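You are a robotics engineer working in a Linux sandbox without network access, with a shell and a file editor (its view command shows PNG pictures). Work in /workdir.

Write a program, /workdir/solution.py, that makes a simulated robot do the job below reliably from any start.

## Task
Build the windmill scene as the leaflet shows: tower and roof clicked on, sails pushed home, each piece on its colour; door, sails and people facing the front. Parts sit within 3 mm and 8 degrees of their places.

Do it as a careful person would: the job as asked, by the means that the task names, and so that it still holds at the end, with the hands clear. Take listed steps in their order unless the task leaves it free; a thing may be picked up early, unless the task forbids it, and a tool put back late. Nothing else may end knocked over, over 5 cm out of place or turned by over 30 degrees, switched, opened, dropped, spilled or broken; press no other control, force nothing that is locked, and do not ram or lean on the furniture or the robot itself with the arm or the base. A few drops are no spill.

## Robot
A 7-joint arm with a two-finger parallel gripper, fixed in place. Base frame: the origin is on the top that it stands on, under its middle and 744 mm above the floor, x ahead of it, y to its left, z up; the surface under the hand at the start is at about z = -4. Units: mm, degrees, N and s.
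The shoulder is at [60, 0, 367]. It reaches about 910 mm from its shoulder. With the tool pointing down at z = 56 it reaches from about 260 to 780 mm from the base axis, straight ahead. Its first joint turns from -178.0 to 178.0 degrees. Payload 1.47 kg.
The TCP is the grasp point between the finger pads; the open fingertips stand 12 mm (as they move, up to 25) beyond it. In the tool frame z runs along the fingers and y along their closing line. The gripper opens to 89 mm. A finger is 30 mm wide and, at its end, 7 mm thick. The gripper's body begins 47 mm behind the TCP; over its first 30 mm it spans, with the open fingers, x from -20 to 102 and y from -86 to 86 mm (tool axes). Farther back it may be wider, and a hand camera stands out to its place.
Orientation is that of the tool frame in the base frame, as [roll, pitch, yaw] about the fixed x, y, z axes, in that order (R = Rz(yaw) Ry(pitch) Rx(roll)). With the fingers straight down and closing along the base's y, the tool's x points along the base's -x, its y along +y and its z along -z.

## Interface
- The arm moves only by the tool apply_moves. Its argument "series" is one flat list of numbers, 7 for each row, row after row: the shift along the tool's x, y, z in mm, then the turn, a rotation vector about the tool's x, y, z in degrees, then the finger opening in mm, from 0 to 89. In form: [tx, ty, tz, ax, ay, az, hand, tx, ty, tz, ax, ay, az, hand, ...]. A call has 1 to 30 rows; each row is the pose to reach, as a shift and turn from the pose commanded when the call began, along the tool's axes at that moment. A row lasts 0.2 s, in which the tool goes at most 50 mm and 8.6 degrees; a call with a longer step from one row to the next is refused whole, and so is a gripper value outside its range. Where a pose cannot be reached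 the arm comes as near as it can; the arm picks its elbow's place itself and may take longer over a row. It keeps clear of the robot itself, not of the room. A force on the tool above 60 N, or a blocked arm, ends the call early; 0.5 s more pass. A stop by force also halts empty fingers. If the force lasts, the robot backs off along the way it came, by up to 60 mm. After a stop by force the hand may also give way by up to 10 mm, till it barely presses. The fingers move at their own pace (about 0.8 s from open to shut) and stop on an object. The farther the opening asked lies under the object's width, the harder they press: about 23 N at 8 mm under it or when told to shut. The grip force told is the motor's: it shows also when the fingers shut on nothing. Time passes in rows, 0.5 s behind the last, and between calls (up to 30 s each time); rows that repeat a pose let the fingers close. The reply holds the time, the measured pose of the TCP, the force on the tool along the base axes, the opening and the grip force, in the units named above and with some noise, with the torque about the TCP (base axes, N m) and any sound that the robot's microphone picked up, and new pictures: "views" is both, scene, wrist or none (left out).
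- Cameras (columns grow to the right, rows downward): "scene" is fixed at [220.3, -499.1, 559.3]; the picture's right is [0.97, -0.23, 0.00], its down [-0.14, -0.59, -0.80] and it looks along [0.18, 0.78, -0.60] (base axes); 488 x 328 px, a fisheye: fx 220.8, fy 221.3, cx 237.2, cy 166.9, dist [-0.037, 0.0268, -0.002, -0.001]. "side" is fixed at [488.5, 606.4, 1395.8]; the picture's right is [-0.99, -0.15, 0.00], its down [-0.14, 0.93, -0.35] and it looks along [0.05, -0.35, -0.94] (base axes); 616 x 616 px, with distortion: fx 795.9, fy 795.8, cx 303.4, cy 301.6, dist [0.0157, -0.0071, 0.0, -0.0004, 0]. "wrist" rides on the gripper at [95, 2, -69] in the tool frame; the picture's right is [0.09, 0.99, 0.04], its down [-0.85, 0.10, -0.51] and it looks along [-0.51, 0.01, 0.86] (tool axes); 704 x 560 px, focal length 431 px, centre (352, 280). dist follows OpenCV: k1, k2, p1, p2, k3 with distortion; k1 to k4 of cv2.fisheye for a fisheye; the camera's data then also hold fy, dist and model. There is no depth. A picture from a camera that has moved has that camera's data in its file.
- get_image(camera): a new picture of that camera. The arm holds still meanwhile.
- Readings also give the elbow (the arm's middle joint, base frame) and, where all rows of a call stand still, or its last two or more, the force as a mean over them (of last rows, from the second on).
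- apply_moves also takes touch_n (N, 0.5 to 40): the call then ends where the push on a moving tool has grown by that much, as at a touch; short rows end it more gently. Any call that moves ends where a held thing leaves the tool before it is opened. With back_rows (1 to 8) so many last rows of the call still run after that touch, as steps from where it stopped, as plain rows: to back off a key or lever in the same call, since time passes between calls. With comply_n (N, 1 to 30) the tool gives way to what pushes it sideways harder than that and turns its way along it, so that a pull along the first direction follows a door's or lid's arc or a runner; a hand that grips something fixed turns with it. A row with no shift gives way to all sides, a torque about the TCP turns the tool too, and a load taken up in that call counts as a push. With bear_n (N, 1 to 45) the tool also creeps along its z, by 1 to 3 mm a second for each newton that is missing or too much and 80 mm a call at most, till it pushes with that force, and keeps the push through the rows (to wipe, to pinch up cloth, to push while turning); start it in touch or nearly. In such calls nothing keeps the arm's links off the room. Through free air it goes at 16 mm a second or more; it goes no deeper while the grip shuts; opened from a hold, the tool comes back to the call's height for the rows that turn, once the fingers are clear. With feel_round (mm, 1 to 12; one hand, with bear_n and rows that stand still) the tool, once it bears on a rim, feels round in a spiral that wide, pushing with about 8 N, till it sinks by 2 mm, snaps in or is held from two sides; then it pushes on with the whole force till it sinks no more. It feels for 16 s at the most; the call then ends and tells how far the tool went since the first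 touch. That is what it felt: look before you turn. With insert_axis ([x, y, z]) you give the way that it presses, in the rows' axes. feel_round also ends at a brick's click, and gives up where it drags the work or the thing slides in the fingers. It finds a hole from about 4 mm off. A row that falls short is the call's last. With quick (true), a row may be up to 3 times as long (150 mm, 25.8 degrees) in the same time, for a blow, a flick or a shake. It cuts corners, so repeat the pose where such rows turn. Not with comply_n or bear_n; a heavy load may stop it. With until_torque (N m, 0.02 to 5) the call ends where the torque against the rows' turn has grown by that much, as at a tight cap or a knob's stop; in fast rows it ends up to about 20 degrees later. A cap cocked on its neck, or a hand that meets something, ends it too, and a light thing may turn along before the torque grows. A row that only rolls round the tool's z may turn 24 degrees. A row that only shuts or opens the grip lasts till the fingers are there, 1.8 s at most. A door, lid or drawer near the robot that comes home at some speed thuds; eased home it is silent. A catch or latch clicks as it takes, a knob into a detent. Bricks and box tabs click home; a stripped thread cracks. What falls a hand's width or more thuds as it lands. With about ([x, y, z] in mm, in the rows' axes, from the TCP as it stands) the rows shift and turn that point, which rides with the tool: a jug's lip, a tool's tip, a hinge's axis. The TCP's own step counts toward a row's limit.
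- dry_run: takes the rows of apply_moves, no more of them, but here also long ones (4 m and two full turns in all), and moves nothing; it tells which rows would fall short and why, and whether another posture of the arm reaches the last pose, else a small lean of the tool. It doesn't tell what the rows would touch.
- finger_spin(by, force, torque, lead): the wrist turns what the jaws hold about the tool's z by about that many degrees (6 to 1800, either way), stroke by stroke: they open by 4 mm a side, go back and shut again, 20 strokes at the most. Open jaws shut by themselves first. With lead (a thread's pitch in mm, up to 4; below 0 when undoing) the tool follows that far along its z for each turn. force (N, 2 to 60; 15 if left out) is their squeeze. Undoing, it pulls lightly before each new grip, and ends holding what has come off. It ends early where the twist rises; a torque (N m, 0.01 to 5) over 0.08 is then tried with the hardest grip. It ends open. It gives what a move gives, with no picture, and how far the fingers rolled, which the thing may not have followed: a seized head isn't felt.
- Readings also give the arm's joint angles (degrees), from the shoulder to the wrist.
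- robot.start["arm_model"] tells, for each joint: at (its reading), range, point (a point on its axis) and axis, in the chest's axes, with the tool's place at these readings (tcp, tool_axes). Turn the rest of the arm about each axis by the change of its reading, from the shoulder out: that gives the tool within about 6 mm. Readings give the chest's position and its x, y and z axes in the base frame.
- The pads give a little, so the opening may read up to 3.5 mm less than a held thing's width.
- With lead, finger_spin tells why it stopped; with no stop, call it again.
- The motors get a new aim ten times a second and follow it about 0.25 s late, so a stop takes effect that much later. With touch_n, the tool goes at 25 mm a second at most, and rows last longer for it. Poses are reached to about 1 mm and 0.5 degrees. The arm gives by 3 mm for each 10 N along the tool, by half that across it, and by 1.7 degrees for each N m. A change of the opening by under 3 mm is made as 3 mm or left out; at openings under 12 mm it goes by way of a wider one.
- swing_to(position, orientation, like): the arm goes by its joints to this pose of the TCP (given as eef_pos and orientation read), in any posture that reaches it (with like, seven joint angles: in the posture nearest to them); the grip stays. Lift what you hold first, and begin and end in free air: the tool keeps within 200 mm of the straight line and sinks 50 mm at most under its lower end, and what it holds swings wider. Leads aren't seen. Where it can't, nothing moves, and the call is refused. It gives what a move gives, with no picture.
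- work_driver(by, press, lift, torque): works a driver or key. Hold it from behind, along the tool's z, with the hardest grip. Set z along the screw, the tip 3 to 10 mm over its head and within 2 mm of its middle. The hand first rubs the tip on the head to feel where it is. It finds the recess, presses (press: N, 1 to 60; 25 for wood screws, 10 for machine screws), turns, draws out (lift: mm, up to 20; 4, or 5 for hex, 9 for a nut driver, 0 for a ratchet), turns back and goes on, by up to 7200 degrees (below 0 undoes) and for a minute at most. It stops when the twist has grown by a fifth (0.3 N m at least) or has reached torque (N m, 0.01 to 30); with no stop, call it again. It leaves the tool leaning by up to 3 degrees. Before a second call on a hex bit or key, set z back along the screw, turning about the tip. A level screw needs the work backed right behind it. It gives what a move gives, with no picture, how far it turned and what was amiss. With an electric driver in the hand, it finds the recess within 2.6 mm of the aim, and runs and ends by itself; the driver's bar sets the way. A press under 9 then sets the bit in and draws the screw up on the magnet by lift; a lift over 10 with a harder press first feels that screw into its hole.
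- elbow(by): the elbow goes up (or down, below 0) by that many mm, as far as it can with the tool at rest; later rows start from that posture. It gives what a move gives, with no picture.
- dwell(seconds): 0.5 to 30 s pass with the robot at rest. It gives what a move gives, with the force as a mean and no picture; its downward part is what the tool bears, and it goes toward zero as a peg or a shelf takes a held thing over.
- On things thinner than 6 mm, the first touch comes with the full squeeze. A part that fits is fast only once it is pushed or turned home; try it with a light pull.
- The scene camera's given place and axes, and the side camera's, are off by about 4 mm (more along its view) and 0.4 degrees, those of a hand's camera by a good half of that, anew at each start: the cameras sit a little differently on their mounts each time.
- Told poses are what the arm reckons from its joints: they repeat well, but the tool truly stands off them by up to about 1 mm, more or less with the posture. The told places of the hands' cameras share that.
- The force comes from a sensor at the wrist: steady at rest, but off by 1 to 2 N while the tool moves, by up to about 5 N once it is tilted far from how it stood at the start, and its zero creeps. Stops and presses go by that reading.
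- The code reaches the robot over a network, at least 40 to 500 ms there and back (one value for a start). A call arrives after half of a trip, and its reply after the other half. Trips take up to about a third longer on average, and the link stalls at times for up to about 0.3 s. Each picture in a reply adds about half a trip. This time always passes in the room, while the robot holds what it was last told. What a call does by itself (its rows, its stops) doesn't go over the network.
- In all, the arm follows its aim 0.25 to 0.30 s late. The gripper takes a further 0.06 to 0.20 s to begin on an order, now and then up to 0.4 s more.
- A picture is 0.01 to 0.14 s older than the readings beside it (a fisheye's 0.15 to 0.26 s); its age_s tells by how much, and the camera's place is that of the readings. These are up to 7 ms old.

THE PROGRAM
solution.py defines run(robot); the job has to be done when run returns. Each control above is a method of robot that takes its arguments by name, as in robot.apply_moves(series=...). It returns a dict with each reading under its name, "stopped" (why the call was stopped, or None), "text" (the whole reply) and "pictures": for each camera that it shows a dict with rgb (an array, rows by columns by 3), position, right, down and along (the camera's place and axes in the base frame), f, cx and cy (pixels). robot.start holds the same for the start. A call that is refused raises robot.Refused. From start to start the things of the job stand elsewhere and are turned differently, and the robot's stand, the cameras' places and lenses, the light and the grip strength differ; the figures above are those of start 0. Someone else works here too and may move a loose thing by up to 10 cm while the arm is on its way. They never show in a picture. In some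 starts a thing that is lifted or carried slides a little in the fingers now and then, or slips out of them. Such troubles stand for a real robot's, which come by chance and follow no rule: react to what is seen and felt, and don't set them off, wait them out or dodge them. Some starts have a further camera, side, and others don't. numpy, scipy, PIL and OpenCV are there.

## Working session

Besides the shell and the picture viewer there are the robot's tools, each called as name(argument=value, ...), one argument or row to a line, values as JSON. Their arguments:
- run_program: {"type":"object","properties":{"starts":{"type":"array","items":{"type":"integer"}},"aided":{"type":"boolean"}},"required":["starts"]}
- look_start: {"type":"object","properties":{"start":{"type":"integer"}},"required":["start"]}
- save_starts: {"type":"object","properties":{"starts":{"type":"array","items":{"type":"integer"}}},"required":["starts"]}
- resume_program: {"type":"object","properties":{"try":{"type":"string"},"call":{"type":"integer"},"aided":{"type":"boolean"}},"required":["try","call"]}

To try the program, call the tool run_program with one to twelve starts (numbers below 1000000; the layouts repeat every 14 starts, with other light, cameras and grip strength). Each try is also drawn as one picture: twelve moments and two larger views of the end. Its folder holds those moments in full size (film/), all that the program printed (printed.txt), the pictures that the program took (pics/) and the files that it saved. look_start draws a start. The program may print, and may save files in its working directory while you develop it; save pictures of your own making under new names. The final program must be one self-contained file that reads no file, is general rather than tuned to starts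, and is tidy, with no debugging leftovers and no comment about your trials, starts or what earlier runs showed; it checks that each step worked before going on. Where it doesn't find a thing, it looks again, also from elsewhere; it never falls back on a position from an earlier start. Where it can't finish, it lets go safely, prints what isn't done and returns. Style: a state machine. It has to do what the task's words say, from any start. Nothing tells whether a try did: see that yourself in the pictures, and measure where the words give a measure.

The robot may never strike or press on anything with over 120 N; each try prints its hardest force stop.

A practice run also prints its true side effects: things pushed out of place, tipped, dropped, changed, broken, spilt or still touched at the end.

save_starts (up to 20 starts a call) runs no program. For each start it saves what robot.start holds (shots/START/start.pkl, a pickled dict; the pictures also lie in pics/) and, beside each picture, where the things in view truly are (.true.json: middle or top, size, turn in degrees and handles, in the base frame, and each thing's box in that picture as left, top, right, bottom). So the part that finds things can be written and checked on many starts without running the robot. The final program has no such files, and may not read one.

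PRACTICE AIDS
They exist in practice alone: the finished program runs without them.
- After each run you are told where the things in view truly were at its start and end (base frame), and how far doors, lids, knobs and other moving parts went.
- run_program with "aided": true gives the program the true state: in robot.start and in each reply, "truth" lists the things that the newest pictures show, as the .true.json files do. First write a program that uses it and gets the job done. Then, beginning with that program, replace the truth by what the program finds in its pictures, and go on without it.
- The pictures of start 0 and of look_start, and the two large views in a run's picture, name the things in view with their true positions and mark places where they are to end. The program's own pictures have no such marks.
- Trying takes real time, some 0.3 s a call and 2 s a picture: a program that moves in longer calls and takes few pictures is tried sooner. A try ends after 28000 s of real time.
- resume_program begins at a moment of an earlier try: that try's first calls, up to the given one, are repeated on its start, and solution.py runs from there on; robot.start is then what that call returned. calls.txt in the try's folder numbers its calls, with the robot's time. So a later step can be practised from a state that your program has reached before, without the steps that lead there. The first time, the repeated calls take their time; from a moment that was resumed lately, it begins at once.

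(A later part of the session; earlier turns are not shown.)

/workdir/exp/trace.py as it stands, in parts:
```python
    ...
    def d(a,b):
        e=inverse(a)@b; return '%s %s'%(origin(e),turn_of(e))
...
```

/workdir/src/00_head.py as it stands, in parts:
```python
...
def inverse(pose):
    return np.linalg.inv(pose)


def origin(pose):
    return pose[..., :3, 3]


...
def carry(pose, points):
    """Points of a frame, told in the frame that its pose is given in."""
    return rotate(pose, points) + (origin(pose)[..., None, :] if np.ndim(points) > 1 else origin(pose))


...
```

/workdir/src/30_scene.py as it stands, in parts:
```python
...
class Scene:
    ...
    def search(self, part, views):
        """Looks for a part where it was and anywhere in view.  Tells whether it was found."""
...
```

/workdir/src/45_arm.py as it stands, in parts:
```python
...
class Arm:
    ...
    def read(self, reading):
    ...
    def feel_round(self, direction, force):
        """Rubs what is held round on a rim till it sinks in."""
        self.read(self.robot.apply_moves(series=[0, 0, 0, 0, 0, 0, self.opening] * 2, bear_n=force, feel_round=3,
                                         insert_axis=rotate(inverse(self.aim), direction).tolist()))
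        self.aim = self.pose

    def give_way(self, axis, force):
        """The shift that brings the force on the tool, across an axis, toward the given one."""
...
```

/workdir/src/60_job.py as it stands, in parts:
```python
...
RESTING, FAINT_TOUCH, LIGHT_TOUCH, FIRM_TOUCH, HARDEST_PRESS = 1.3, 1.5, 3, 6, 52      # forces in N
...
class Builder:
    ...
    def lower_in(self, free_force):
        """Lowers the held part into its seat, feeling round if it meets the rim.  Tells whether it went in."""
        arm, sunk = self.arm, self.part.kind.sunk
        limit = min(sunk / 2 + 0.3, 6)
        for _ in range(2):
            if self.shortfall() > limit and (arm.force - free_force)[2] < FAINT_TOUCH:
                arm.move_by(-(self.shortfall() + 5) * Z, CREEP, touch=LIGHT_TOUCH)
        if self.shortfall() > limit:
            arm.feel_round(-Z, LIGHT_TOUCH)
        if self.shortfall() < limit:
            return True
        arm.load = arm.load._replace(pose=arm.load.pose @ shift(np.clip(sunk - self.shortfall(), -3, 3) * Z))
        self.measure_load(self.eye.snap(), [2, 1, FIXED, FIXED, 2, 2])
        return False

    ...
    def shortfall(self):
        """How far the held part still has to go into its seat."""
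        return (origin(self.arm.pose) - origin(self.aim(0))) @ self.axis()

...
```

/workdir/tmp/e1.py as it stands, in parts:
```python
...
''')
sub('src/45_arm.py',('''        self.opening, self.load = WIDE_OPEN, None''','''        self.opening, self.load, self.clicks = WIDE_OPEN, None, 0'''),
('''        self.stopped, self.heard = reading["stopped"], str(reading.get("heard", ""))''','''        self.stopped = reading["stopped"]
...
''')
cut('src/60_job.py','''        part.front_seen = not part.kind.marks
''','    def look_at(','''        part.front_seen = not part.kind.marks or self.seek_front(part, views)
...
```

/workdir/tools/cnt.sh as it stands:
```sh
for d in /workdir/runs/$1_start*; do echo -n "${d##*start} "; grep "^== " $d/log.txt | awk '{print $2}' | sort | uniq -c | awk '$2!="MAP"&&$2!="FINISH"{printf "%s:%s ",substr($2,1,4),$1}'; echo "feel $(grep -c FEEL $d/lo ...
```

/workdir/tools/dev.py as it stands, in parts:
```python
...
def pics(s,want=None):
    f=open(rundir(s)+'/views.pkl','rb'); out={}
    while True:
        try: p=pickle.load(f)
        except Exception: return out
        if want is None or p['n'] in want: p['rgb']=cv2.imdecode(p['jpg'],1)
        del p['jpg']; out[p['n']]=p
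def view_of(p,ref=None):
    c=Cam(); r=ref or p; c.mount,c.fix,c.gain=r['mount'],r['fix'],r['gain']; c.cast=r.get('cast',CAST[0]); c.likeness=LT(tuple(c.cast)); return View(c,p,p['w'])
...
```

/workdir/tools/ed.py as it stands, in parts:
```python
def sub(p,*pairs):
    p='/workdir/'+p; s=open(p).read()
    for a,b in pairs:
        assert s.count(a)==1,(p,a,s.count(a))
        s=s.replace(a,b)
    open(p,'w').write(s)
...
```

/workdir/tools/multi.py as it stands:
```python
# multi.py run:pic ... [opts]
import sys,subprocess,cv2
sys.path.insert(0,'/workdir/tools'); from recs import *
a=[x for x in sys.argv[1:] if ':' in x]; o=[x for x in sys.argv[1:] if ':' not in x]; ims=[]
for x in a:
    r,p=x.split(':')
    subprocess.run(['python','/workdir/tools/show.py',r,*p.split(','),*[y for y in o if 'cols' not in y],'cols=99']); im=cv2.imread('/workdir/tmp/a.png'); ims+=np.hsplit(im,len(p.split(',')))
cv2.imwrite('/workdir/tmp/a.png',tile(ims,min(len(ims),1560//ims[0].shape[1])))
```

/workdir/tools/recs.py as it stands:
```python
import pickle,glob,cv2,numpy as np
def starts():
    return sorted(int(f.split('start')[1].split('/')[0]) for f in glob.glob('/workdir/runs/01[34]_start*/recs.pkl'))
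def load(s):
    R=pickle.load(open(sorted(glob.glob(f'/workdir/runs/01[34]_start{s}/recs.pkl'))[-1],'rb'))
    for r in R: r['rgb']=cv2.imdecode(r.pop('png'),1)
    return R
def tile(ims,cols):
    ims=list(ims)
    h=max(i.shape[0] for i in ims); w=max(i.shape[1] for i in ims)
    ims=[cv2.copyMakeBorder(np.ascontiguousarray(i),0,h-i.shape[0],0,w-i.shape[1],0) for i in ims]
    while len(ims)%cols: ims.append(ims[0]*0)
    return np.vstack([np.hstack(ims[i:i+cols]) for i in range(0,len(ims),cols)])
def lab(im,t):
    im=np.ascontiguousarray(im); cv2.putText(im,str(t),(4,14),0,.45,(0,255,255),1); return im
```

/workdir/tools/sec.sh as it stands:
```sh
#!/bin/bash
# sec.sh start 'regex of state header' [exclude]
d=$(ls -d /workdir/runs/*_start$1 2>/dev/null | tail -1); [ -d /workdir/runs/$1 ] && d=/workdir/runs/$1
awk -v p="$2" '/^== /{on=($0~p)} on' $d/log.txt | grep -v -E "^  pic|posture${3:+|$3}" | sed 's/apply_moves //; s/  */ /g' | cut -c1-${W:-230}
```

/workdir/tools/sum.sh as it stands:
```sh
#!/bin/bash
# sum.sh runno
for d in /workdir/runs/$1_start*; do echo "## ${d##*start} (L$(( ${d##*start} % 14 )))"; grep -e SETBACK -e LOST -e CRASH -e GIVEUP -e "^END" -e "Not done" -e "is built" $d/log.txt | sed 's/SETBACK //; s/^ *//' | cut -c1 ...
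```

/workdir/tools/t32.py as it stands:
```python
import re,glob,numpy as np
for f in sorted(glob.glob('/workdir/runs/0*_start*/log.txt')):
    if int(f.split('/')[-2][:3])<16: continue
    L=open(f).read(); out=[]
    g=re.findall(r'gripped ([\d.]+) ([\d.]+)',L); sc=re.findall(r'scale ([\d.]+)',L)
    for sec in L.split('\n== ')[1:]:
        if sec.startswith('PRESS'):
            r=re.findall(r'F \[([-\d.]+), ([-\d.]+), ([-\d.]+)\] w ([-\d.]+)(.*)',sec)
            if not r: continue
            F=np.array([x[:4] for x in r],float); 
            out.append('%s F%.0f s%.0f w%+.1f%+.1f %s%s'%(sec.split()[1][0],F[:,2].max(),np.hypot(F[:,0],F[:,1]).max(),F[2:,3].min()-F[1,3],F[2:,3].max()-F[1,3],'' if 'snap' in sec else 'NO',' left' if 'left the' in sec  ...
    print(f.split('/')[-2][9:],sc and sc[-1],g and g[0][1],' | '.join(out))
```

```bash
cd /workdir && bash tools/cnt.sh 023; bash tools/sum.sh 023 | grep -v '^$' | paste - - | cut -c1-260; python tools/t32.py | tail -8; grep -E "^==|SETBACK|LOST|SITS.*False" runs/023_start90/log.txt | awk '/^==/{printf "%s%s-%s ", (n++%10==0?"\n":""), substr($2,1,4), substr($3,1,5); next} {print "\n" $0}' | cut -c1-200
```

```text
66 CHEC:14 INSP:13 PARK:1 PICK:13 PRES:2 REVI:1 SEAT:12 feel 1 noroute 0 refused 1
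89 CHEC:14 INSP:15 PARK:1 PICK:14 PRES:2 RECO:2 REVI:1 SEAR:1 SEAT:12 feel 0 noroute 0 refused 0
90 CHEC:17 INSP:16 PARK:2 PICK:16 PRES:2 RECO:2 REVI:2 SEAR:2 SEAT:14 TRIM:1 feel 8 noroute 0 refused 0
91 CHEC:16 INSP:14 PARK:2 PICK:14 PRES:2 REVI:2 SEAT:12 TRIM:1 feel 0 noroute 1 refused 1
92 CHEC:14 INSP:13 PARK:1 PICK:13 PRES:2 REVI:1 SEAT:12 feel 0 noroute 0 refused 1
93 CHEC:14 INSP:13 PARK:1 PICK:13 PRES:2 REVI:1 SEAT:12 feel 0 noroute 0 refused 0
96 CHEC:14 INSP:14 PARK:1 PICK:13 PRES:2 RECO:1 REVI:1 SEAR:1 SEAT:12 feel 1 noroute 0 refused 0
97 CHEC:14 INSP:13 PARK:1 PICK:13 PRES:2 REVI:1 SEAT:12 feel 0 noroute 0 refused 1
## 66 (L10)	The scene is built.|END calls [563, 115] t 769 cpu 60|
## 89 (L5)	pick: the fingers did not close on the well|LOST well watch|inspect: the well is no longer where it was|The scene is built.|END calls [569, 132] t 753 cpu 59|
## 90 (L6)	pick: the tower is no longer where it was|LOST tower inspect|LOST hill seat|seat: the sack does not go in|The scene is built.|END calls [774, 188] t 1090 cpu 80|
## 91 (L7)	The scene is built.|END calls [606, 130] t 837 cpu 73|
## 92 (L8)	The scene is built.|END calls [552, 118] t 707 cpu 55|
## 93 (L9)	The scene is built.|END calls [537, 117] t 777 cpu 56|
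## 96 (L12)	LOST sack watch|inspect: the sack is no longer where it was|The scene is built.|END calls [576, 131] t 832 cpu 60|
## 97 (L13)	The scene is built.|END calls [549, 121] t 732 cpu 66|
66 1.743 27.4 t F18 s4 w-1.6+0.4  | r F38 s3 w+0.0+0.0 
89 1.591 21.0 t F20 s3 w+0.0+1.7  left | r F25 s4 w+0.0+0.0 
90 1.750 27.8 t F11 s2 w-0.9+3.5  | r F10 s4 w+0.0+0.0 
91 1.847 27.6 t F21 s4 w-2.3+0.3  left | r F14 s4 w+0.0+0.0 
92 1.653 27.4 t F17 s2 w+0.0+0.8  | r F12 s2 w+0.0+0.0 
93 1.734 27.7 t F19 s5 w-1.7+0.7  | r F24 s3 w+0.0+0.0 
96 1.664 27.6 t F19 s3 w+0.0+1.4  left | r F8 s3 w+0.0+0.0 
97 1.822 24.6 t F19 s5 w+0.0+1.1  left | r F18 s4 w+0.0+0.0 

MAP-None INSP-tower PICK-tower 
SETBACK pick: the tower is no longer where it was
RECO-tower INSP-tower 
   LOST tower inspect
SEAR-tower INSP-tower PICK-tower PARK-tower INSP-tower 
PICK-tower SEAT-tower CHEC-tower PRES-tower CHEC-tower INSP-roof PICK-roof SEAT-roof CHEC-roof PRES-roof 
CHEC-roof INSP-sails PICK-sails SEAT-sails CHEC-sails INSP-left PICK-left SEAT-left CHEC-left INSP-right 
PICK-right SEAT-right CHEC-right INSP-drumm PICK-drumm SEAT-drumm CHEC-drumm 
   SITS drummer False [-0.5 -0.6  0.8] [0.1 0.  4.1]
PICK-drumm SEAT-drumm CHEC-drumm 
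INSP-sheph PICK-sheph SEAT-sheph CHEC-sheph INSP-sack PICK-sack SEAT-sack 
   LOST hill seat

SETBACK seat: the sack does not go in
RECO-sack PARK-sack SEAR-sack 
INSP-sack PICK-sack SEAT-sack CHEC-sack INSP-well PICK-well SEAT-well CHEC-well INSP-water PICK-water 
SEAT-water CHEC-water INSP-laven PICK-laven SEAT-laven CHEC-laven INSP-mille PICK-mille SEAT-mille CHEC-mille 
REVI-mille 
   SITS sails False [ 1.2  1.1 -0.6] [-0.8  1.6 -9.3]
CHEC-sails 
   SITS sails False [ 0.9  1.2 -0.3] [-1.1  1.8 -9.3]
TRIM-sails CHEC-sails REVI-sails FINI-sails 
```

```bash
cd /workdir && W=170 bash tools/sec.sh 90 '(INSPECT|PICK|SEAT|PARK) sack' ' off' | awk 'NR<36 || /^==|FEEL/' | head -60; grep -A8 -m1 "== SEAT sack" runs/023_start90/log.txt | grep pic
```

```text
== INSPECT sack call 442 t 622 cpu 50
 search sack 2 True [0.65, 0.65, 0.64, 0.64] [190.1 19.8 20.3] ERR [ 0.1 -0.2 1.1] yaw 0.0 tilt 0.0/0
== PICK sack call 449 t 627 cpu 51
 grip cost 2.8 pitch 30 aside 8 h 9 spin -15 [ 5.6 -12.3 0.8 169.2 2.2 53.1 1.3]
 confirm_place sack 1 q 0.57 [-0.2 0.2 0. ] [ 0. -0. 0.] ERR [-0.1 0. 1.1] yaw 0.0 tilt 0.0/0
 455 [38.2 0. 66.3 0. 0. -0. 39.3] at [195.3, 20.5, 37.6] F [-0.35, 0.19, 0.34] w 39.7 
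 gripped 25.9 27.9 of 27.3
== SEAT sack call 458 t 638 cpu 52
 measure_load sack 1 q 0.21 [-0. 0.1 0.6] [ 0. 0. -0.] ERR [0.8 0.1 9.2] yaw 0.0 tilt 0.2/0
 measure_load sack 1 q 0.33 [1.4 0.7 0.1] [-0.4 0.5 6.2] ERR [-3.1 -1.7 -6.4] yaw 0.0 tilt 30.6/0
 refit hill 1 q 0.69 [0.4 0. 0.2] [-0. -0. -0.1] ERR [-0.3 -0.6 1.6] yaw -0.2 tilt 0.0/0
 463 [34.1 -0.2 59.5 0. -0. 0. 0. ] at [361.8, 398.8, 75.8] F [-0.37, 0.15, -0.34] w 25.9 
 measure_load sack 1 q 0.22 [-0. 0.3 0.8] [0. 0.1 0. ] ERR [-0.2 0.6 9.8] yaw 0.0 tilt 0.2/0
 measure_load sack 1 q 0.32 [-0.7 0.1 0.9] [-0.5 0.7 2.9] ERR [-6.1 -2.6 -5.1] yaw 0.0 tilt 18.8/0
 refit hill 2 q 0.62 [0. 0.1 0.1] [ 0. -0. 0.] ERR [-0.3 -0.7 1.6] yaw -0.2 tilt 0.0/0
 465 [ 4.9 0.1 8.6 -0. 0. -0. 0. ] at [361.9, 398.3, 66.3] F [-0.32, 0.29, -0.17] w 25.9 
 466 [ 8.4 -0.1 14.5 0. 0. -0. 0. ] at [362.4, 399.0, 63.2] F [-0.7, 0.2, 0.8] w 25.9 stopped in row 5: touc 
 467 [ 6.8 -0. 11.8 0. 0. -0. 0. ] at [362.2, 398.7, 63.2] F [-0.5, 0.0, 1.4] w 25.9 stopped in row 3: touc 
 468 [0 0 0 0 0 0 0] at [362.3, 395.4, 63.2] F [-0.47, 0.17, 3.19] w 25.9 stopped in row 2: it sank and bears again, or is held from two sides; the commanded pose is now 
 measure_load sack 1 q 0.30 [ 1.7 0.2 -0. ] [-0. -0.4 0. ] ERR [2.2 0.5 7.3] yaw 0.0 tilt 0.9/1
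 measure_load sack 1 q 0.28 [4.2 0.2 3. ] [ 0.3 0.7 -3.9] ERR [-0.9 -0.2 1.3] yaw 0.0 tilt 30.6/1
 470 [-3. -0.1 -5.2 0. -0. -0. 0. ] at [362.5, 395.5, 69.4] F [-0.3, 0.2, 0.1] w 25.9 
 471 [-4.8 -3.3 -6.4 -0.6 -0.5 0.4 0. ] at [360.2, 397.9, 77.4] F [-0.64, 0.38, -0.22] w 25.9 
 measure_load sack 1 q 0.22 [ 0. 0.5 -1. ] [ 0. 1.3 -0.1] ERR [1.9 0.8 6.2] yaw 0.0 tilt 0.9/0
 measure_load sack 1 q 0.28 [ 2.3 0.6 -0.5] [-0.6 11.8 4.3] ERR [-3.6 -2.1 -6.9] yaw 0.0 tilt 29.5/0
 refit hill 1 q 0.59 [ 0.3 1.6 -0.4] [ 0. -0. -0.2] ERR [-0.8 -1.2 1.2] yaw 0.6 tilt 0.0/0
 473 [ 4.3 1.8 9.6 -0. 0. -0. 0. ] at [361.7, 396.4, 67.1] F [1.68, 1.53, 0.74] w 25.9 
 474 [ 8.4 -0. 14.2 0. -0. -0. 0. ] at [361.1, 396.4, 63.4] F [1.7, 1.8, 0.4] w 25.9 stopped in row 6: touc 
 475 [ 6.5 -0. 11. 0. -0. -0. 0. ] at [361.1, 396.3, 63.4] F [1.8, 1.4, 0.6] w 25.9 stopped in row 3: touc 
 476 [0 0 0 0 0 0 0] at [362.9, 400.5, 63.0] F [0.32, 0.32, 3.0] w 25.9 FEEL 
 measure_load sack 1 q 0.27 [-1.2 0.1 0. ] [ 0. -0.7 0. ] ERR [0.8 0.9 6.9] yaw 0.0 tilt 1.9/1
 measure_load sack 1 q 0.30 [ 5.3 -0.1 3.9] [ 0.2 5.5 -1.4] ERR [0.9 0.8 2.2] yaw 0.0 tilt 37.8/1
 478 [-3.3 0.1 -5. 0. -0. 0. 0. ] at [362.4, 400.5, 68.2] F [0.8, -2.4, -0.2] w 25.9 
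 479 [-8.3 3.2 -4.1 0.8 2.4 -0.6 0. ] at [358.2, 398.7, 76.8] F [-0.27, 0.38, 0.06] w 25.9 
 measure_load sack 1 q 0.21 [ 0. 0.4 -0.4] [ 0. 0. -0.] ERR [1.5 1.4 6. ] yaw 0.0 tilt 0.5/2
 492 [0 0 0 0 0 0 0] at [363.7, 394.2, 63.0] F [-0.27, 0.24, 2.53] w 25.9 FEEL 
 524 [0 0 0 0 0 0 0] at [366.7, 395.2, 63.0] F [-0.59, 0.22, 2.72] w 25.9 FEEL .0001, 1.0]] 
== PARK sack call 528 t 805 cpu 54
== INSPECT sack call 568 t 847 cpu 57
== PICK sack call 577 t 855 cpu 58
== SEAT sack call 586 t 867 cpu 59
  pic 109 call 462 [463.5 441.6 157.1] az 19 el 31
  pic 110 call 464 [462.5 442.9  88.6] az 19 el 31
```

```bash
cd /workdir/tools && python multi.py 90:109 90:110 90:111 size=600 && python - <<'E'
from dev import *
P=pics('90',[108,109,110,111])
for n in (108,109,110,111):
    p=P[n]; v=view_of(p)
    for t in p['truth']:
        if 'sack' in t['name']: print(n,t['centre'],t['tilt'],carry(inverse(v.tool),np.array(t['centre'])), origin(v.tool))
E
```

```text
108 [190.0, 20.0, 20.0] 0 [49.14 -0.57 96.26] [195.6   20.06 127.94]
109 [357.0, 395.0, 119.0] 0 [ 7.25 -0.39 24.85] [362.83 397.18 144.13]
110 [357.0, 396.0, 50.0] 0 [ 8.12  0.28 24.8 ] [361.84 398.48  75.53]
111 [357.0, 394.0, 38.0] 1 [ 7.56 -0.51 24.9 ] [362.7  395.58  63.34]
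```

View /workdir/tmp/a.png

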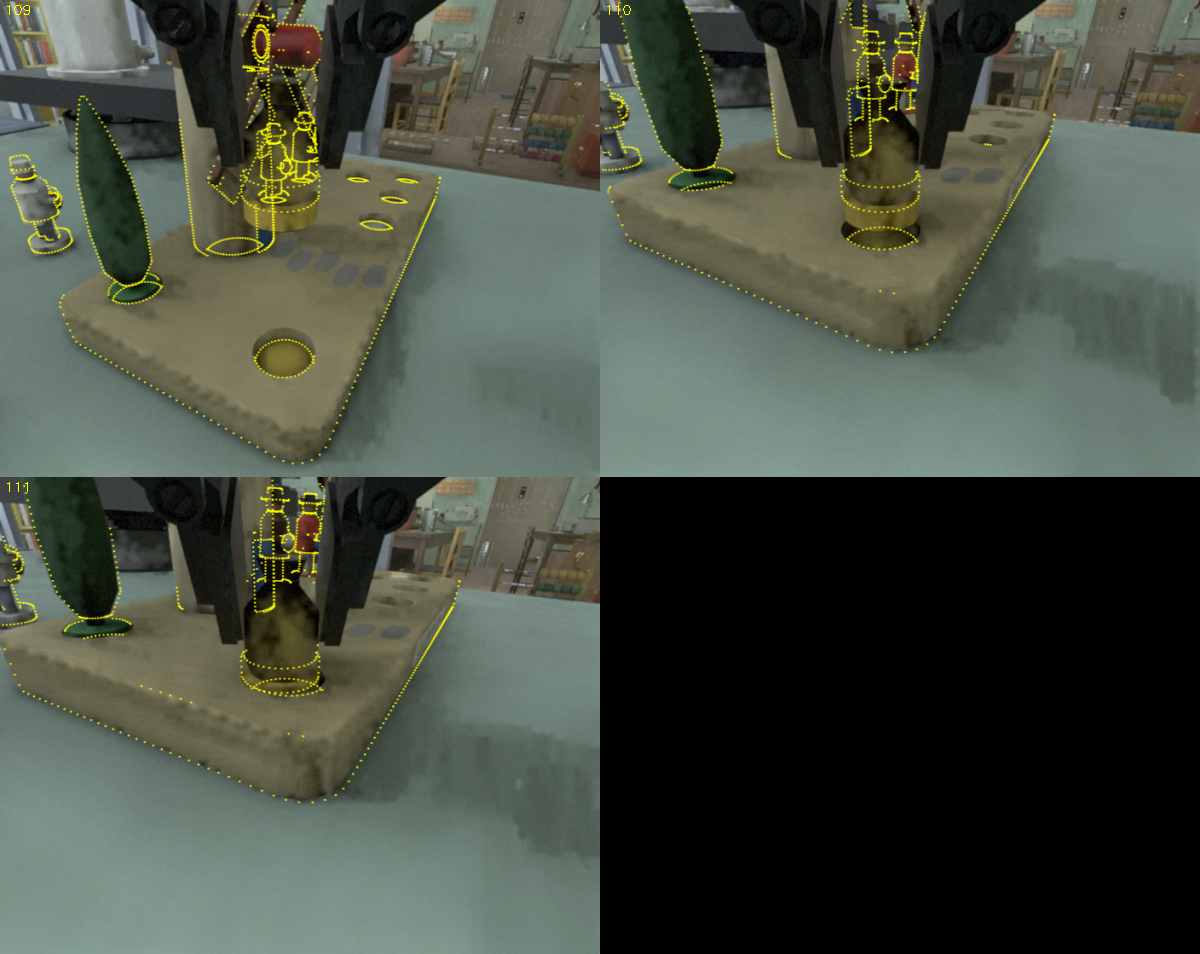

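```bash
cd /workdir && cat > tools/t34.py <<'E'
import re,glob,numpy as np
for f in sorted(glob.glob('/workdir/runs/0*_start*/log.txt')):
    if int(f.split('/')[-2][:3])<17: continue
    for sec in open(f).read().split('\n== ')[1:]:
        L=sec.split('\n')
        for i,l in enumerate(L):
            if 'FEEL' in l:
                at=lambda s:np.array(re.search(r' at \[(.*?)\]',s)[1].split(','),float)
                prev=[x for x in L[:i] if ' at [' in x][-1]; d=at(l)-at(prev)
                nxt=[x for x in L[i+1:] if 'pic' not in x][:1]
                txt=re.sub(r'.*w [\d.]+ ','',l); txt=re.sub(r'[-\d., \]]*\]\]','',txt).replace('; the commanded pose is now the measured one','')
                print(f.split('/')[-2][9:],sec.split(' call')[0][5:12],np.round(d,1),'FAIL' if nxt and 'measure_load' in nxt[0] else 'in',txt[:90])
E
python tools/t34.py | cut -c1-130
```

```text
42 tower [ 0.9 -1.8 -9.3] in   FEEL  
43 roof [ 0.2  0.  -7. ] in stopped in row 2: it sank and bears again, or is held from two sides  FEEL topped in row 2
44 sails [-8.7 -2.3 -0.2] FAIL stopped in row 2: it sank and bears again, or is held from two sides  FEEL topped in row 2
44 sails [-6.5 -1.5 -0.5] FAIL stopped in row 2: it sank and bears again, or is held from two sides  FEEL topped in row 2
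44 sails [-7.2 -2.1 -1.8] in stopped in row 2: it sank and bears again, or is held from two sides  FEEL topped in row 2
44 sails [-9.  -2.1  0.5] in stopped in row 2: it sank and bears again, or is held from two sides  FEEL topped in row 2
45 sails [ 18.5 -23.9  -0.1] FAIL stopped in row 2: it sank and bears again, or is held from two sides  FEEL topped in row 2
45 sails [ 10.6 -13.3   0.5] FAIL stopped in row 2: it sank and bears again, or is held from two sides  FEEL topped in row 2
45 right c [-0.8  0.1 -5.7] in   FEEL 
46 sails [ 18.6 -14.5  -0.1] FAIL stopped in row 2: it sank and bears again, or is held from two sides  FEEL topped in row 2
46 sails [ 6.1 -6.6 -1.1] FAIL stopped in row 2: it sank and bears again, or is held from two sides  FEEL topped in row 2
46 sails [ 11.3 -10.1  -2.2] in stopped in row 2: it sank and bears again, or is held from two sides  FEEL topped in row 2
46 sails [ 12.7 -10.1  -2.2] in stopped in row 2: it sank and bears again, or is held from two sides  FEEL topped in row 2
46 sails [ 5.2 -3.9 -1.5] in stopped in row 2: it sank and bears again, or is held from two sides  FEEL topped in row 2
46 sails [ 15.8 -14.5  -2.9] in stopped in row 2: it sank and bears again, or is held from two sides  FEEL topped in row 2
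46 sails [ 17.5 -16.7  -0.3] in stopped in row 2: it sank and bears again, or is held from two sides  FEEL topped in row 2
46 sails [ 22.3 -18.1   0.5] in stopped in row 2: it sank and bears again, or is held from two sides  FEEL topped in row 2
46 sails [ 4.  -3.8 -0.1] in stopped in row 2: it sank and bears again, or is held from two sides  FEEL topped in row 2
46 sails [ 17.6 -13.2  -1. ] in stopped in row 2: it sank and bears again, or is held from two sides  FEEL topped in row 2
46 sails [ 5.5 -5.  -2.6] in stopped in row 2: it sank and bears again, or is held from two sides  FEEL topped in row 2
46 sails [ 14.5 -12.6  -2.1] in stopped in row 2: it sank and bears again, or is held from two sides  FEEL topped in row 2
46 sails [ 11.5 -10.8   0.2] in stopped in row 2: it sank and bears again, or is held from two sides  FEEL topped in row 2
46 sails [ 14.7 -13.    0.9] in stopped in row 2: it sank and bears again, or is held from two sides  FEEL topped in row 2
46 sails [ 29.3 -25.    0.4] in stopped in row 2: it sank and bears again, or is held from two sides  FEEL topped in row 2
46 sails [ 27.  -25.4  -0.3] in   FEEL  
46 sails [ 26.3 -15.7  -1.4] in stopped in row 2: it sank and bears again, or is held from two sides  FEEL topped in row 2
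46 sails [11.7 -8.9 -1.4] in stopped in row 2: it sank and bears again, or is held from two sides  FEEL topped in row 2
46 sails [ 28.9 -23.4  -0.6] in stopped in row 2: it sank and bears again, or is held from two sides  FEEL topped in row 2
46 left cy [-2.3  0.7 -4.2] in   FEEL 
48 right c [ 1.  -1.7 -5.2] in   FEEL  
50 right c [-1.1  0.1 -4.7] in   FEEL  
50 water c [ 2.6 -2.  -4.3] in   FEEL  
51 left cy [ 0.2 -0.5 -5.5] in stopped in row 2: it sank and bears again, or is held from two sides  FEEL topped in row 2
55 shepher [ 1.4  0.2 -4.9] in   FEEL  
57 well [ 2.9  0.9 -4.3] in   FEEL  
57 miller [-1.   0.4 -3. ] FAIL   FEEL  
57 miller [-1.7 -0.7 -1.9] FAIL   FEEL  
57 miller [-0.1  1.8 -1.8] in   FEEL  
57 miller [ 2.2  1.6 -0.3] in   FEEL  
57 miller [ 2.9  1.7 -0.1] in   FEEL  
57 miller [1.6 1.8 0.1] in   FEEL  
57 miller [ 3.3  1.8 -0.1] in   FEEL  
57 miller [ 1.6 -2.1 -0.1] in   FEEL  
57 miller [2.3 1.9 0.1] in   FEEL  
57 miller [2.1 1.  0.1] in   FEEL  
57 miller [ 4.2 -0.1  0.2] in   FEEL  
57 miller [ 1.8  1.7 -0.3] in   FEEL  
57 miller [ 2.3  1.2 -0.2] in   FEEL  
57 miller [2.  1.1 0.1] in   FEEL  
57 miller [ 2.3 -0.8  0.2] in   FEEL  
57 miller [ 2.5  1.3 -0.3] in   FEEL  
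57 miller [ 2.   0.9 -0.2] in   FEEL  
57 miller [ 3.4  1.9 -0.2] in   FEEL  
57 miller [-0.4  0.9 -2.1] FAIL   FEEL  
57 miller [-2.4 -1.3 -1.4] FAIL   FEEL  
57 miller [ 1.7 -0.7 -3. ] in   FEEL  
57 miller [ 1.1 -2.7 -0.2] in   FEEL 
57 miller [ 2.4 -2.1 -0.3] in   FEEL  
57 miller [ 0.9  1.5 -0.1] in   FEEL  
57 miller [ 2.7  1.6 -0.1] in   FEEL  
57 miller [ 1.6 -3.2 -0.2] in   FEEL  
57 miller [ 3.6 -1.5 -0.1] in   FEEL  
57 miller [0.8 1.1 0. ] in   FEEL  
57 miller [ 1.8 -1.  -0.2] in   FEEL  
57 miller [3.4 1.8 0. ] in   FEEL 
57 miller [ 2.  -1.7  0. ] in   FEEL  
57 miller [ 1.8  1.2 -0.2] in   FEEL  
57 miller [ 3.  -1.9  0.1] in   FEEL  
57 miller [ 0.5 -2.5  0.1] in   FEEL  
57 miller [ 2.3 -2.6 -0.1] in   FEEL  
57 miller [3.  1.8 0. ] in   FEEL  
57 miller [ 0.6  1.2 -3. ] FAIL   FEEL  
57 miller [-2.4  1.9 -1.4] FAIL   FEEL  
57 miller [ 1.2 -2.5 -1.9] in   FEEL  
57 miller [ 2.3  0.6 -0.2] in   FEEL  
57 miller [ 2.  -2.3 -0.1] in   FEEL  
57 miller [ 1.6 -2.1 -0.2] in   FEEL  
57 miller [ 2.   2.3 -0.1] in   FEEL  
57 miller [ 0.7 -1.3  0. ] in   FEEL  
57 miller [ 1.5 -1.9 -0.1] in   FEEL  
57 miller [ 1.8  1.2 -0.1] in   FEEL  
57 miller [ 0.3 -2.9 -0.1] in   FEEL  
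57 miller [ 1.2 -1.6  0.1] in   FEEL  
57 miller [ 0.7 -2.3 -0.1] in   FEEL  
57 miller [ 1.7 -2.8  0. ] in   FEEL  
57 miller [ 0.8 -2.9 -0.3] in   FEEL  
57 miller [ 1.3 -2.9  0. ] in   FEEL  
57 miller [ 2.3 -2.1  0. ] in   FEEL  
57 miller [2.7 0.5 0. ] in   FEEL  
58 left cy [ 3.3  0.3 -4.7] in   FEEL  
59 right c [-2.6  4.  -4.9] in stopped in row 2: it sank and bears again, or is held from two sides  FEEL topped in row 2
59 drummer [ 2.  -2.3 -5.6] in   FEEL 
59 sack [ 0.7 -0.2 -5. ] in stopped in row 2: it sank and bears again, or is held from two sides  FEEL stopped in row 
59 miller [-1.3  0.9 -5.6] in   FEEL 
60 roof [-1.3 -0.2 -9.1] in stopped in row 2: it sank and bears again, or is held from two sides  FEEL topped in row 2
60 drummer [ 0.3  1.1 -5.3] in   FEEL  
60 miller [-4.1 -1.1 -5. ] in   FEEL 
61 left cy [-1.5 -3.1 -4.5] in stopped in row 2: it sank and bears again, or is held from two sides  FEEL topped in row 2
61 right c [-0.9 -1.7 -5.8] in stopped in row 2: it sank and bears again, or is held from two sides  FEEL topped in row 2
63 roof [-0.3 -0.2 -8.5] in stopped in row 2: it sank and bears again, or is held from two sides  FEEL topped in row 2
63 right c [-0.8 -0.4 -6.2] in   FEEL  
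63 sack [-1.3 -2.1 -5.6] in stopped in row 2: it sank and bears again, or is held from two sides  FEEL topped in row 2
65 left cy [-4.3  3.6 -5.2] in   FEEL  
65 sack [-4.   0.8 -5.2] in   FEEL  
69 roof [-0.5 -0.2 -8.6] in stopped in row 2: it sank and bears again, or is held from two sides  FEEL topped in row 2
69 left cy [ 0.7 -0.2 -5.8] in stopped in row 2: it sank and bears again, or is held from two sides  FEEL topped in row 2
69 right c [-0.3 -1.1 -5.8] in stopped in row 2: it sank and bears again, or is held from two sides  FEEL topped in row 2
69 well [-1.5  0.3 -5.8] in stopped in row 2: it sank and bears again, or is held from two sides  FEEL topped in row 2
69 left cy [ 4.6 -2.2  0.2] FAIL   FEEL  
71 right c [-1.2 -4.  -4.9] in stopped in row 2: it sank and bears again, or is held from two sides  FEEL topped in row 2
73 sack [-0.2  0.1 -5.5] in stopped in row 2: it sank and bears again, or is held from two sides  FEEL topped in row 2
76 right c [ 1.4  2.7 -5.6] in stopped in row 2: it sank and bears again, or is held from two sides  FEEL topped in row 2
82 left cy [ 0.2 -0.2 -5. ] in stopped in row 2: it sank and bears again, or is held from two sides  FEEL topped in row 2
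85 roof [ 2.9  2.1 -7. ] in   FEEL  
85 drummer [ 0.5  2.2 -0.1] FAIL   FEEL  
85 drummer [-0.2  1.7 -4.2] in   FEEL 
87 right c [-1.8  1.7 -4.6] in   FEEL 
66 left cy [ 0.  -0.3 -4.9] in stopped in row 2: it sank and bears again, or is held from two sides  FEEL topped in row 2
90 sack [ 0.1 -3.3  0. ] FAIL stopped in row 2: it sank and bears again, or is held from two sides  FEEL topped in row 2
90 sack [ 1.8  4.2 -0.4] FAIL   FEEL  
90 sack [ 5.  -0.8 -7. ] FAIL stopped in row 2: it sank and bears again, or is held from two sides  FEEL topped in row 2
90 sack [ 0.8 -4.6 -0.1] FAIL   FEEL  
90 sack [ 1.3  2.  -5.8] FAIL stopped in row 2: it sank and bears again, or is held from two sides  FEEL topped in row 2
90 sack [ 1.3 -0.7 -5.3] FAIL stopped in row 2: it sank and bears again, or is held from two sides  FEEL stopped in row 
90 sack [ 3.   0.8 -6.5] FAIL stopped in row 2: it sank and bears again, or is held from two sides  FEEL topped in row 2
90 sack [-0.4 -3.1 -0.3] FAIL   FEEL 
96 shepher [ 0.6 -1.9 -4.8] in   FEEL  
```

```bash
cd /workdir && python - <<'E'
import sys; sys.path.insert(0,'tools')
from ed import *
sub('src/45_arm.py',('''        """Rubs what is held round on a rim till it sinks in."""''','''        """Rubs what is held round on a rim.  Tells whether it was felt to sink in, or to be in already."""'''),
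('''direction).tolist()))
        self.aim = self.pose
''','''direction).tolist()))
        self.aim = self.pose
        return "it sank" in str(self.stopped)
'''))
sub('src/60_job.py',('''        if self.shortfall() > limit:
            arm.feel_round(-Z, LIGHT_TOUCH)
        if self.shortfall() < limit:
            return True
''','''        felt_in = self.shortfall() > limit and arm.feel_round(-Z, LIGHT_TOUCH)
        if felt_in or self.shortfall() <= limit:
            return True
'''))
E
cat src/05_paint.py src/10_shape.py | head -220
```

```text
# ---------------------------------------------------------------- colours

# RGB of each paint in a picture that is balanced on the table top.
COLOURS = {
    "table": (80, 100, 92), "plaster": (113, 103, 72), "hollow": (70, 64, 45), "stone": (122, 117, 93),
    "door": (20, 44, 77), "black": (28, 31, 33), "timber": (38, 30, 23), "tile": (108, 55, 38),
    "brass": (49, 43, 18), "axle": (100, 85, 42), "knob": (68, 26, 22), "spar": (56, 41, 31),
    "cloth": (102, 101, 87), "green spot": (26, 54, 31), "green": (24, 42, 25), "brown": (44, 33, 27),
    "red": (80, 26, 28), "yellow": (90, 76, 27), "sacking": (82, 74, 38), "slate": (26, 28, 28),
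    "white": (112, 116, 109), "purple": (49, 33, 76), "blue": (24, 42, 82), "water": (30, 50, 67),
    "linen": (86, 86, 76), "skin": (78, 61, 46), "grey": (58, 66, 69), "felt": (35, 33, 31),
    "straw": (127, 112, 61), "bread": (66, 50, 29), "lilac": (78, 70, 101), "jug": (33, 60, 40),
    "wool": (104, 106, 94),
}
PAINT = {name: index for index, name in enumerate(COLOURS)}
TABLE = PAINT["table"]
DARK = 8                # added to every colour, so that the grain of dark ones counts less


def tone_of(rgb):
    """Logarithmic brightness, and a tint of red against green and blue against both."""
    mix = np.float32([[1 / 3, 1, -0.5], [1 / 3, -1, -0.5], [1 / 3, 0, 1]])
    return np.log(np.asarray(rgb, np.float32) + DARK) @ mix


TONES = tone_of(list(COLOURS.values()))


def colour_code(rgb, cast=0):
    """Sorts colours into 16 steps of brightness and 64 x 64 tints, finest near the table's."""
    tone = tone_of(rgb) - np.float32(TONES[TABLE] + cast)
    light = np.clip(11 + 5 * tone[..., 0], 0, 15).astype(np.uint16)
    tint = np.clip(32 + 9 * np.arcsinh(10 * tone[..., 1:]), 0, 63).astype(np.uint16)
    return (light * 64 + tint[..., 0]) * 64 + tint[..., 1]


def likeness_table(cast=0):
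    """How like each paint each coded colour is, from 0 to 1; a last row stands for no paint."""
    steps = np.indices((16, 64, 64), np.float32).reshape(3, -1).T + 0.5
    light, tint = TONES[TABLE, 0] + (steps[:, 0] - 11) / 5, TONES[TABLE, 1:] + np.sinh((steps[:, 1:] - 32) / 9) / 10
    likeness = np.zeros((len(TONES) + 1, len(steps)), np.float32)
    for row, name, tone in zip(likeness, COLOURS, TONES):
        tone, sharpness = tone + cast * (name != "table"), 0.15 if name == "door" else 0.5
        shade = np.maximum(light - tone[0] - 0.3, 0) / 0.25 + np.maximum(tone[0] - light - 0.6, 0) / 0.35
        strength, hue, off = norm(tone[1:]), unit(tone[1:]), tint - tone[1:]
        row[:] = np.exp(-sharpness * (shade ** 2 + (off @ hue / (0.12 + 0.2 * strength)) ** 2
                                      + (off @ [hue[1], -hue[0]] / (0.09 + 0.16 * strength)) ** 2))
    likeness[TABLE] *= np.exp(-(norm(tint - TONES[TABLE, 1:]) / (0.04 + 1.7 * np.exp(-light))) ** 4)
    return np.where(np.arange(len(likeness))[:, None] == TABLE, likeness, likeness * (1 - likeness[TABLE]))

# ---------------------------------------------------------------- shapes

Faces = namedtuple("Faces", "middle normal area paint across along")
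Edges = namedtuple("Edges", "middle tangent left_normal right_normal left_paint right_paint convex")


def pick(rows, chosen):
    return type(rows)(*(column[chosen] for column in rows))


def joined(tables):
    return type(tables[0])(*map(np.concatenate, zip(*tables)))


def skin(grid, paints, closed):
    """Faces and edges of a grid of corner points; a closed grid wraps round."""
    across = (grid[1:, 1:] + grid[1:, :-1] - grid[:-1, 1:] - grid[:-1, :-1]) / 2
    along = (grid[1:, 1:] - grid[1:, :-1] + grid[:-1, 1:] - grid[:-1, :-1]) / 2
    middle = (grid[1:, 1:] + grid[1:, :-1] + grid[:-1, 1:] + grid[:-1, :-1]) / 4
    normal = np.cross(across, along)
    area, normal = norm(normal), unit(normal)
    paint = np.broadcast_to([PAINT[name] for name in paints], area.shape)
    faces = Faces(*(a.reshape(area.size, *a.shape[2:]) for a in (middle, normal, area, paint, across, along)))
    edges = []
    for axis, sense in ((0, 1), (1, -1)):
        corner, n, p = (np.moveaxis(a, axis, 0) for a in (grid, normal, paint))
        if closed and axis == 0:
            corner, n, p = corner[:-1], np.concatenate([n[-1:], n]), np.concatenate([p[-1:], p])
        else:
            bare = np.full_like(p[:1], -1)
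            n, p = np.concatenate([-n[:1], n, -n[-1:]]), np.concatenate([bare, p, bare])
        tangent = sense * (corner[:, 1:] - corner[:, :-1])
        convex = dot(np.cross(n[:-1], n[1:]), tangent) > -1e-9
        table = Edges((corner[:, 1:] + corner[:, :-1]) / 2, tangent, n[:-1], n[1:], p[:-1], p[1:], convex)
        edges.append(pick(table, norm(tangent) > 0.2))
    return faces, joined(edges)


def resampled(corners, step):
    """A polyline cut into short pieces: their ends, and the side that each lies on."""
    corners = np.asarray(corners, float)
    counts = np.maximum(1, np.round(norm(np.diff(corners, axis=0)) / step + 0.01)).astype(int)
    ends = [np.linspace(a, b, n, endpoint=False) for a, b, n in zip(corners, corners[1:], counts)]
    return np.vstack(ends + [corners[-1:]]), np.repeat(np.arange(len(counts)), counts)


def lathe(*profile, at=(0, 0, 0), axis=Z, arc=180, step=1.3):
    """A turned surface: (radius, height) corners from below, with paints named between them."""
    corners, paints = [], []
    for item in profile:
        if isinstance(item, str):
            paint = item
        else:
            corners.append(item)
            paints.append(paint)
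    line, side = resampled(corners, step)
    count = max(2, round(arc / 180 * max(12, 8 * round(line[:, 0].max() * 0.77 / step))))
    spokes = heading(np.linspace(-90 - arc, -90 + arc, count + 1))
    grid = spokes[:, None] * line[:, :1] + Z * line[:, 1:]
    return skin(carry(shift(at) @ swivel(Z, axis), grid), np.array(paints[1:])[side], arc == 180)


def rod(paint, a, b, radius):
    length = norm(np.subtract(b, a))
    return lathe(paint, (0, 0), (radius, 0), (radius, length), (0, length), at=a, axis=np.subtract(b, a))


def sheet(paint, corner, across, along, step=1.5):
    """A flat rectangle that faces along across x along."""
    u, v = (np.linspace(0, 1, 1 + max(1, round(norm(side) / step + 0.01))) for side in (across, along))
    return skin(np.add(corner, u[:, None, None] * across + v[:, None] * np.asarray(along)), [paint], False)


def plank(paint, corner, wide, thick, long):
    """A box whose three sides, in this order, are right-handed."""
    rim = resampled(np.array([(-1, -1), (1, -1), (1, 1), (-1, 1), (-1, -1)]) @ [wide, thick] / 2, 1.5)[0]
    size, run = np.array([(0, 0), *((1, share) for share in np.linspace(0, 1, 24)), (0, 1)]).T[..., None]
    return skin(corner + (wide + thick) / 2 + size * rim[:, None] + run * long, [paint], True)


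def globe(count):
    """Directions spread evenly all round."""
    z = (1 - (2 * np.arange(count) + 1) / count)[:, None]
    return heading(137.508 * np.arange(count)) * np.sqrt(1 - z * z) + z * Z


SIGHTS = globe(150)


class Shape:
    """What a thing looks like above the depth it is sunk to: coloured patches, edges, and cells that block the view."""

    def __init__(self, skins, scale, sunk=-1):
        faces, edges = (joined(tables) for tables in zip(*skins))
        faces = faces._replace(middle=scale * faces.middle, across=scale * faces.across, along=scale * faces.along)
        edges = edges._replace(middle=scale * edges.middle, tangent=scale * edges.tangent)
        self.edges = pick(edges, edges.middle[:, 2] > scale * sunk)
        self.patches = self.thinned(pick(faces, faces.middle[:, 2] > scale * sunk))
        self.pieces = [scale * piece.middle[(piece.middle @ SIGHTS.T).argmax(0)] for piece, _ in skins]
        self.hull = faces.middle[np.unique(np.round(faces.middle / 3), axis=0, return_index=True)[1]]
        self.cell = cell = scale / 2
        self.low = faces.middle.min(0) - 8 * cell
        self.cells = np.full(((faces.middle.max(0) - self.low) / cell + 9).astype(int), -1, np.int8)
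        grid = np.linspace(-0.5, 0.5, 2 + int(1.3 * max(norm(faces.across).max(), norm(faces.along).max()) / cell))
        for u, v, depth in product(grid, grid, (2.2, 1.1)):
            inside = faces.middle + u * faces.across + v * faces.along - depth * cell * faces.normal
            self.cells.flat[self.cell_of(inside.T)] = faces.paint
        self.march = cell * np.arange(1, min(max(self.cells.shape), 110), 1.2)

    @staticmethod
    def thinned(faces):
        """A sample of the faces in which small coloured areas weigh more than their share."""
        random, sample = np.random.default_rng(0), []
        for paint in np.unique(faces.paint):
            own = pick(faces, faces.paint == paint)
            weight = (own.area.sum() / faces.area.sum()) ** 0.6
            count = int(40 + 300 * weight)
            chosen = random.choice(len(own.area), count, p=own.area / own.area.sum())
            sample.append(pick(own, chosen)._replace(area=np.full(count, weight / count)))
        return joined(sample)

    def cell_of(self, coordinates):
        index = [((values - low) / self.cell).astype(int) for values, low in zip(coordinates, self.low)]
        return np.ravel_multi_index(index, self.cells.shape, mode="clip")

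    def paint_met(self, starts, directions):
        """The first paint that each ray meets, or -1."""
        met = self.cells.take(self.cell_of(a[:, None] + np.outer(b, self.march) for a, b in zip(starts.T, directions.T)))
        return met[np.arange(len(met)), (met >= 0).argmax(1)]

    def patches_seen(self, eye, patches):
        """Those of the patches that an eye sees, with their areas foreshortened."""
        to_eye = unit(eye - patches.middle)
        facing = dot(to_eye, patches.normal)
        seen = pick(patches._replace(area=patches.area * facing), facing > 0.2)
        return pick(seen, self.paint_met(seen.middle + self.cell * seen.normal, to_eye[facing > 0.2]) < 0)

    @cached_property
    def samples(self):
        """For each of the sights, the places and paints of some patches that are in view from there."""
        random, places, paints = np.random.default_rng(0), [], []
        for sight in SIGHTS:
            seen = self.patches_seen(1e4 * sight, self.patches)
            seen = seen if len(seen.area) else self.patches
            share = np.cumsum(seen.area) / seen.area.sum()
            chosen = np.searchsorted(share, (random.permutation(90) + 0.5) / 90)
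            places.append(seen.middle[chosen])
            paints.append(seen.paint[chosen])
        return np.float32(places), np.array(paints)

    def outline_seen(self, eye):
        """The edges at which an eye sees the colour change, and the paints to their left and right."""
        e = self.edges
        to_eye = unit(eye - e.middle)
        left = np.where(dot(e.left_normal, to_eye) > 0, e.left_paint, -1)
        right = np.where(dot(e.right_normal, to_eye) > 0, e.right_paint, -1)
        index = np.flatnonzero((left != right) & (e.convex | (np.minimum(left, right) >= 0)))
        e, to_eye, left, right = pick(e, index), to_eye[index], left[index], right[index]
        side = (left < 0).astype(float) - (right < 0)
        outward = unit(unit(np.cross(to_eye, e.tangent)) * side[:, None] + (e.left_normal + e.right_normal) / 4)
        probe = e.middle + 1.3 * self.cell * outward
        behind = self.paint_met(probe, -to_eye)
        left, right = np.where(left < 0, behind, left), np.where(right < 0, behind, right)
        seen = (self.paint_met(probe + self.cell * to_eye, to_eye) < 0) & (left != right)
        return index[seen], left[seen], right[seen]
```

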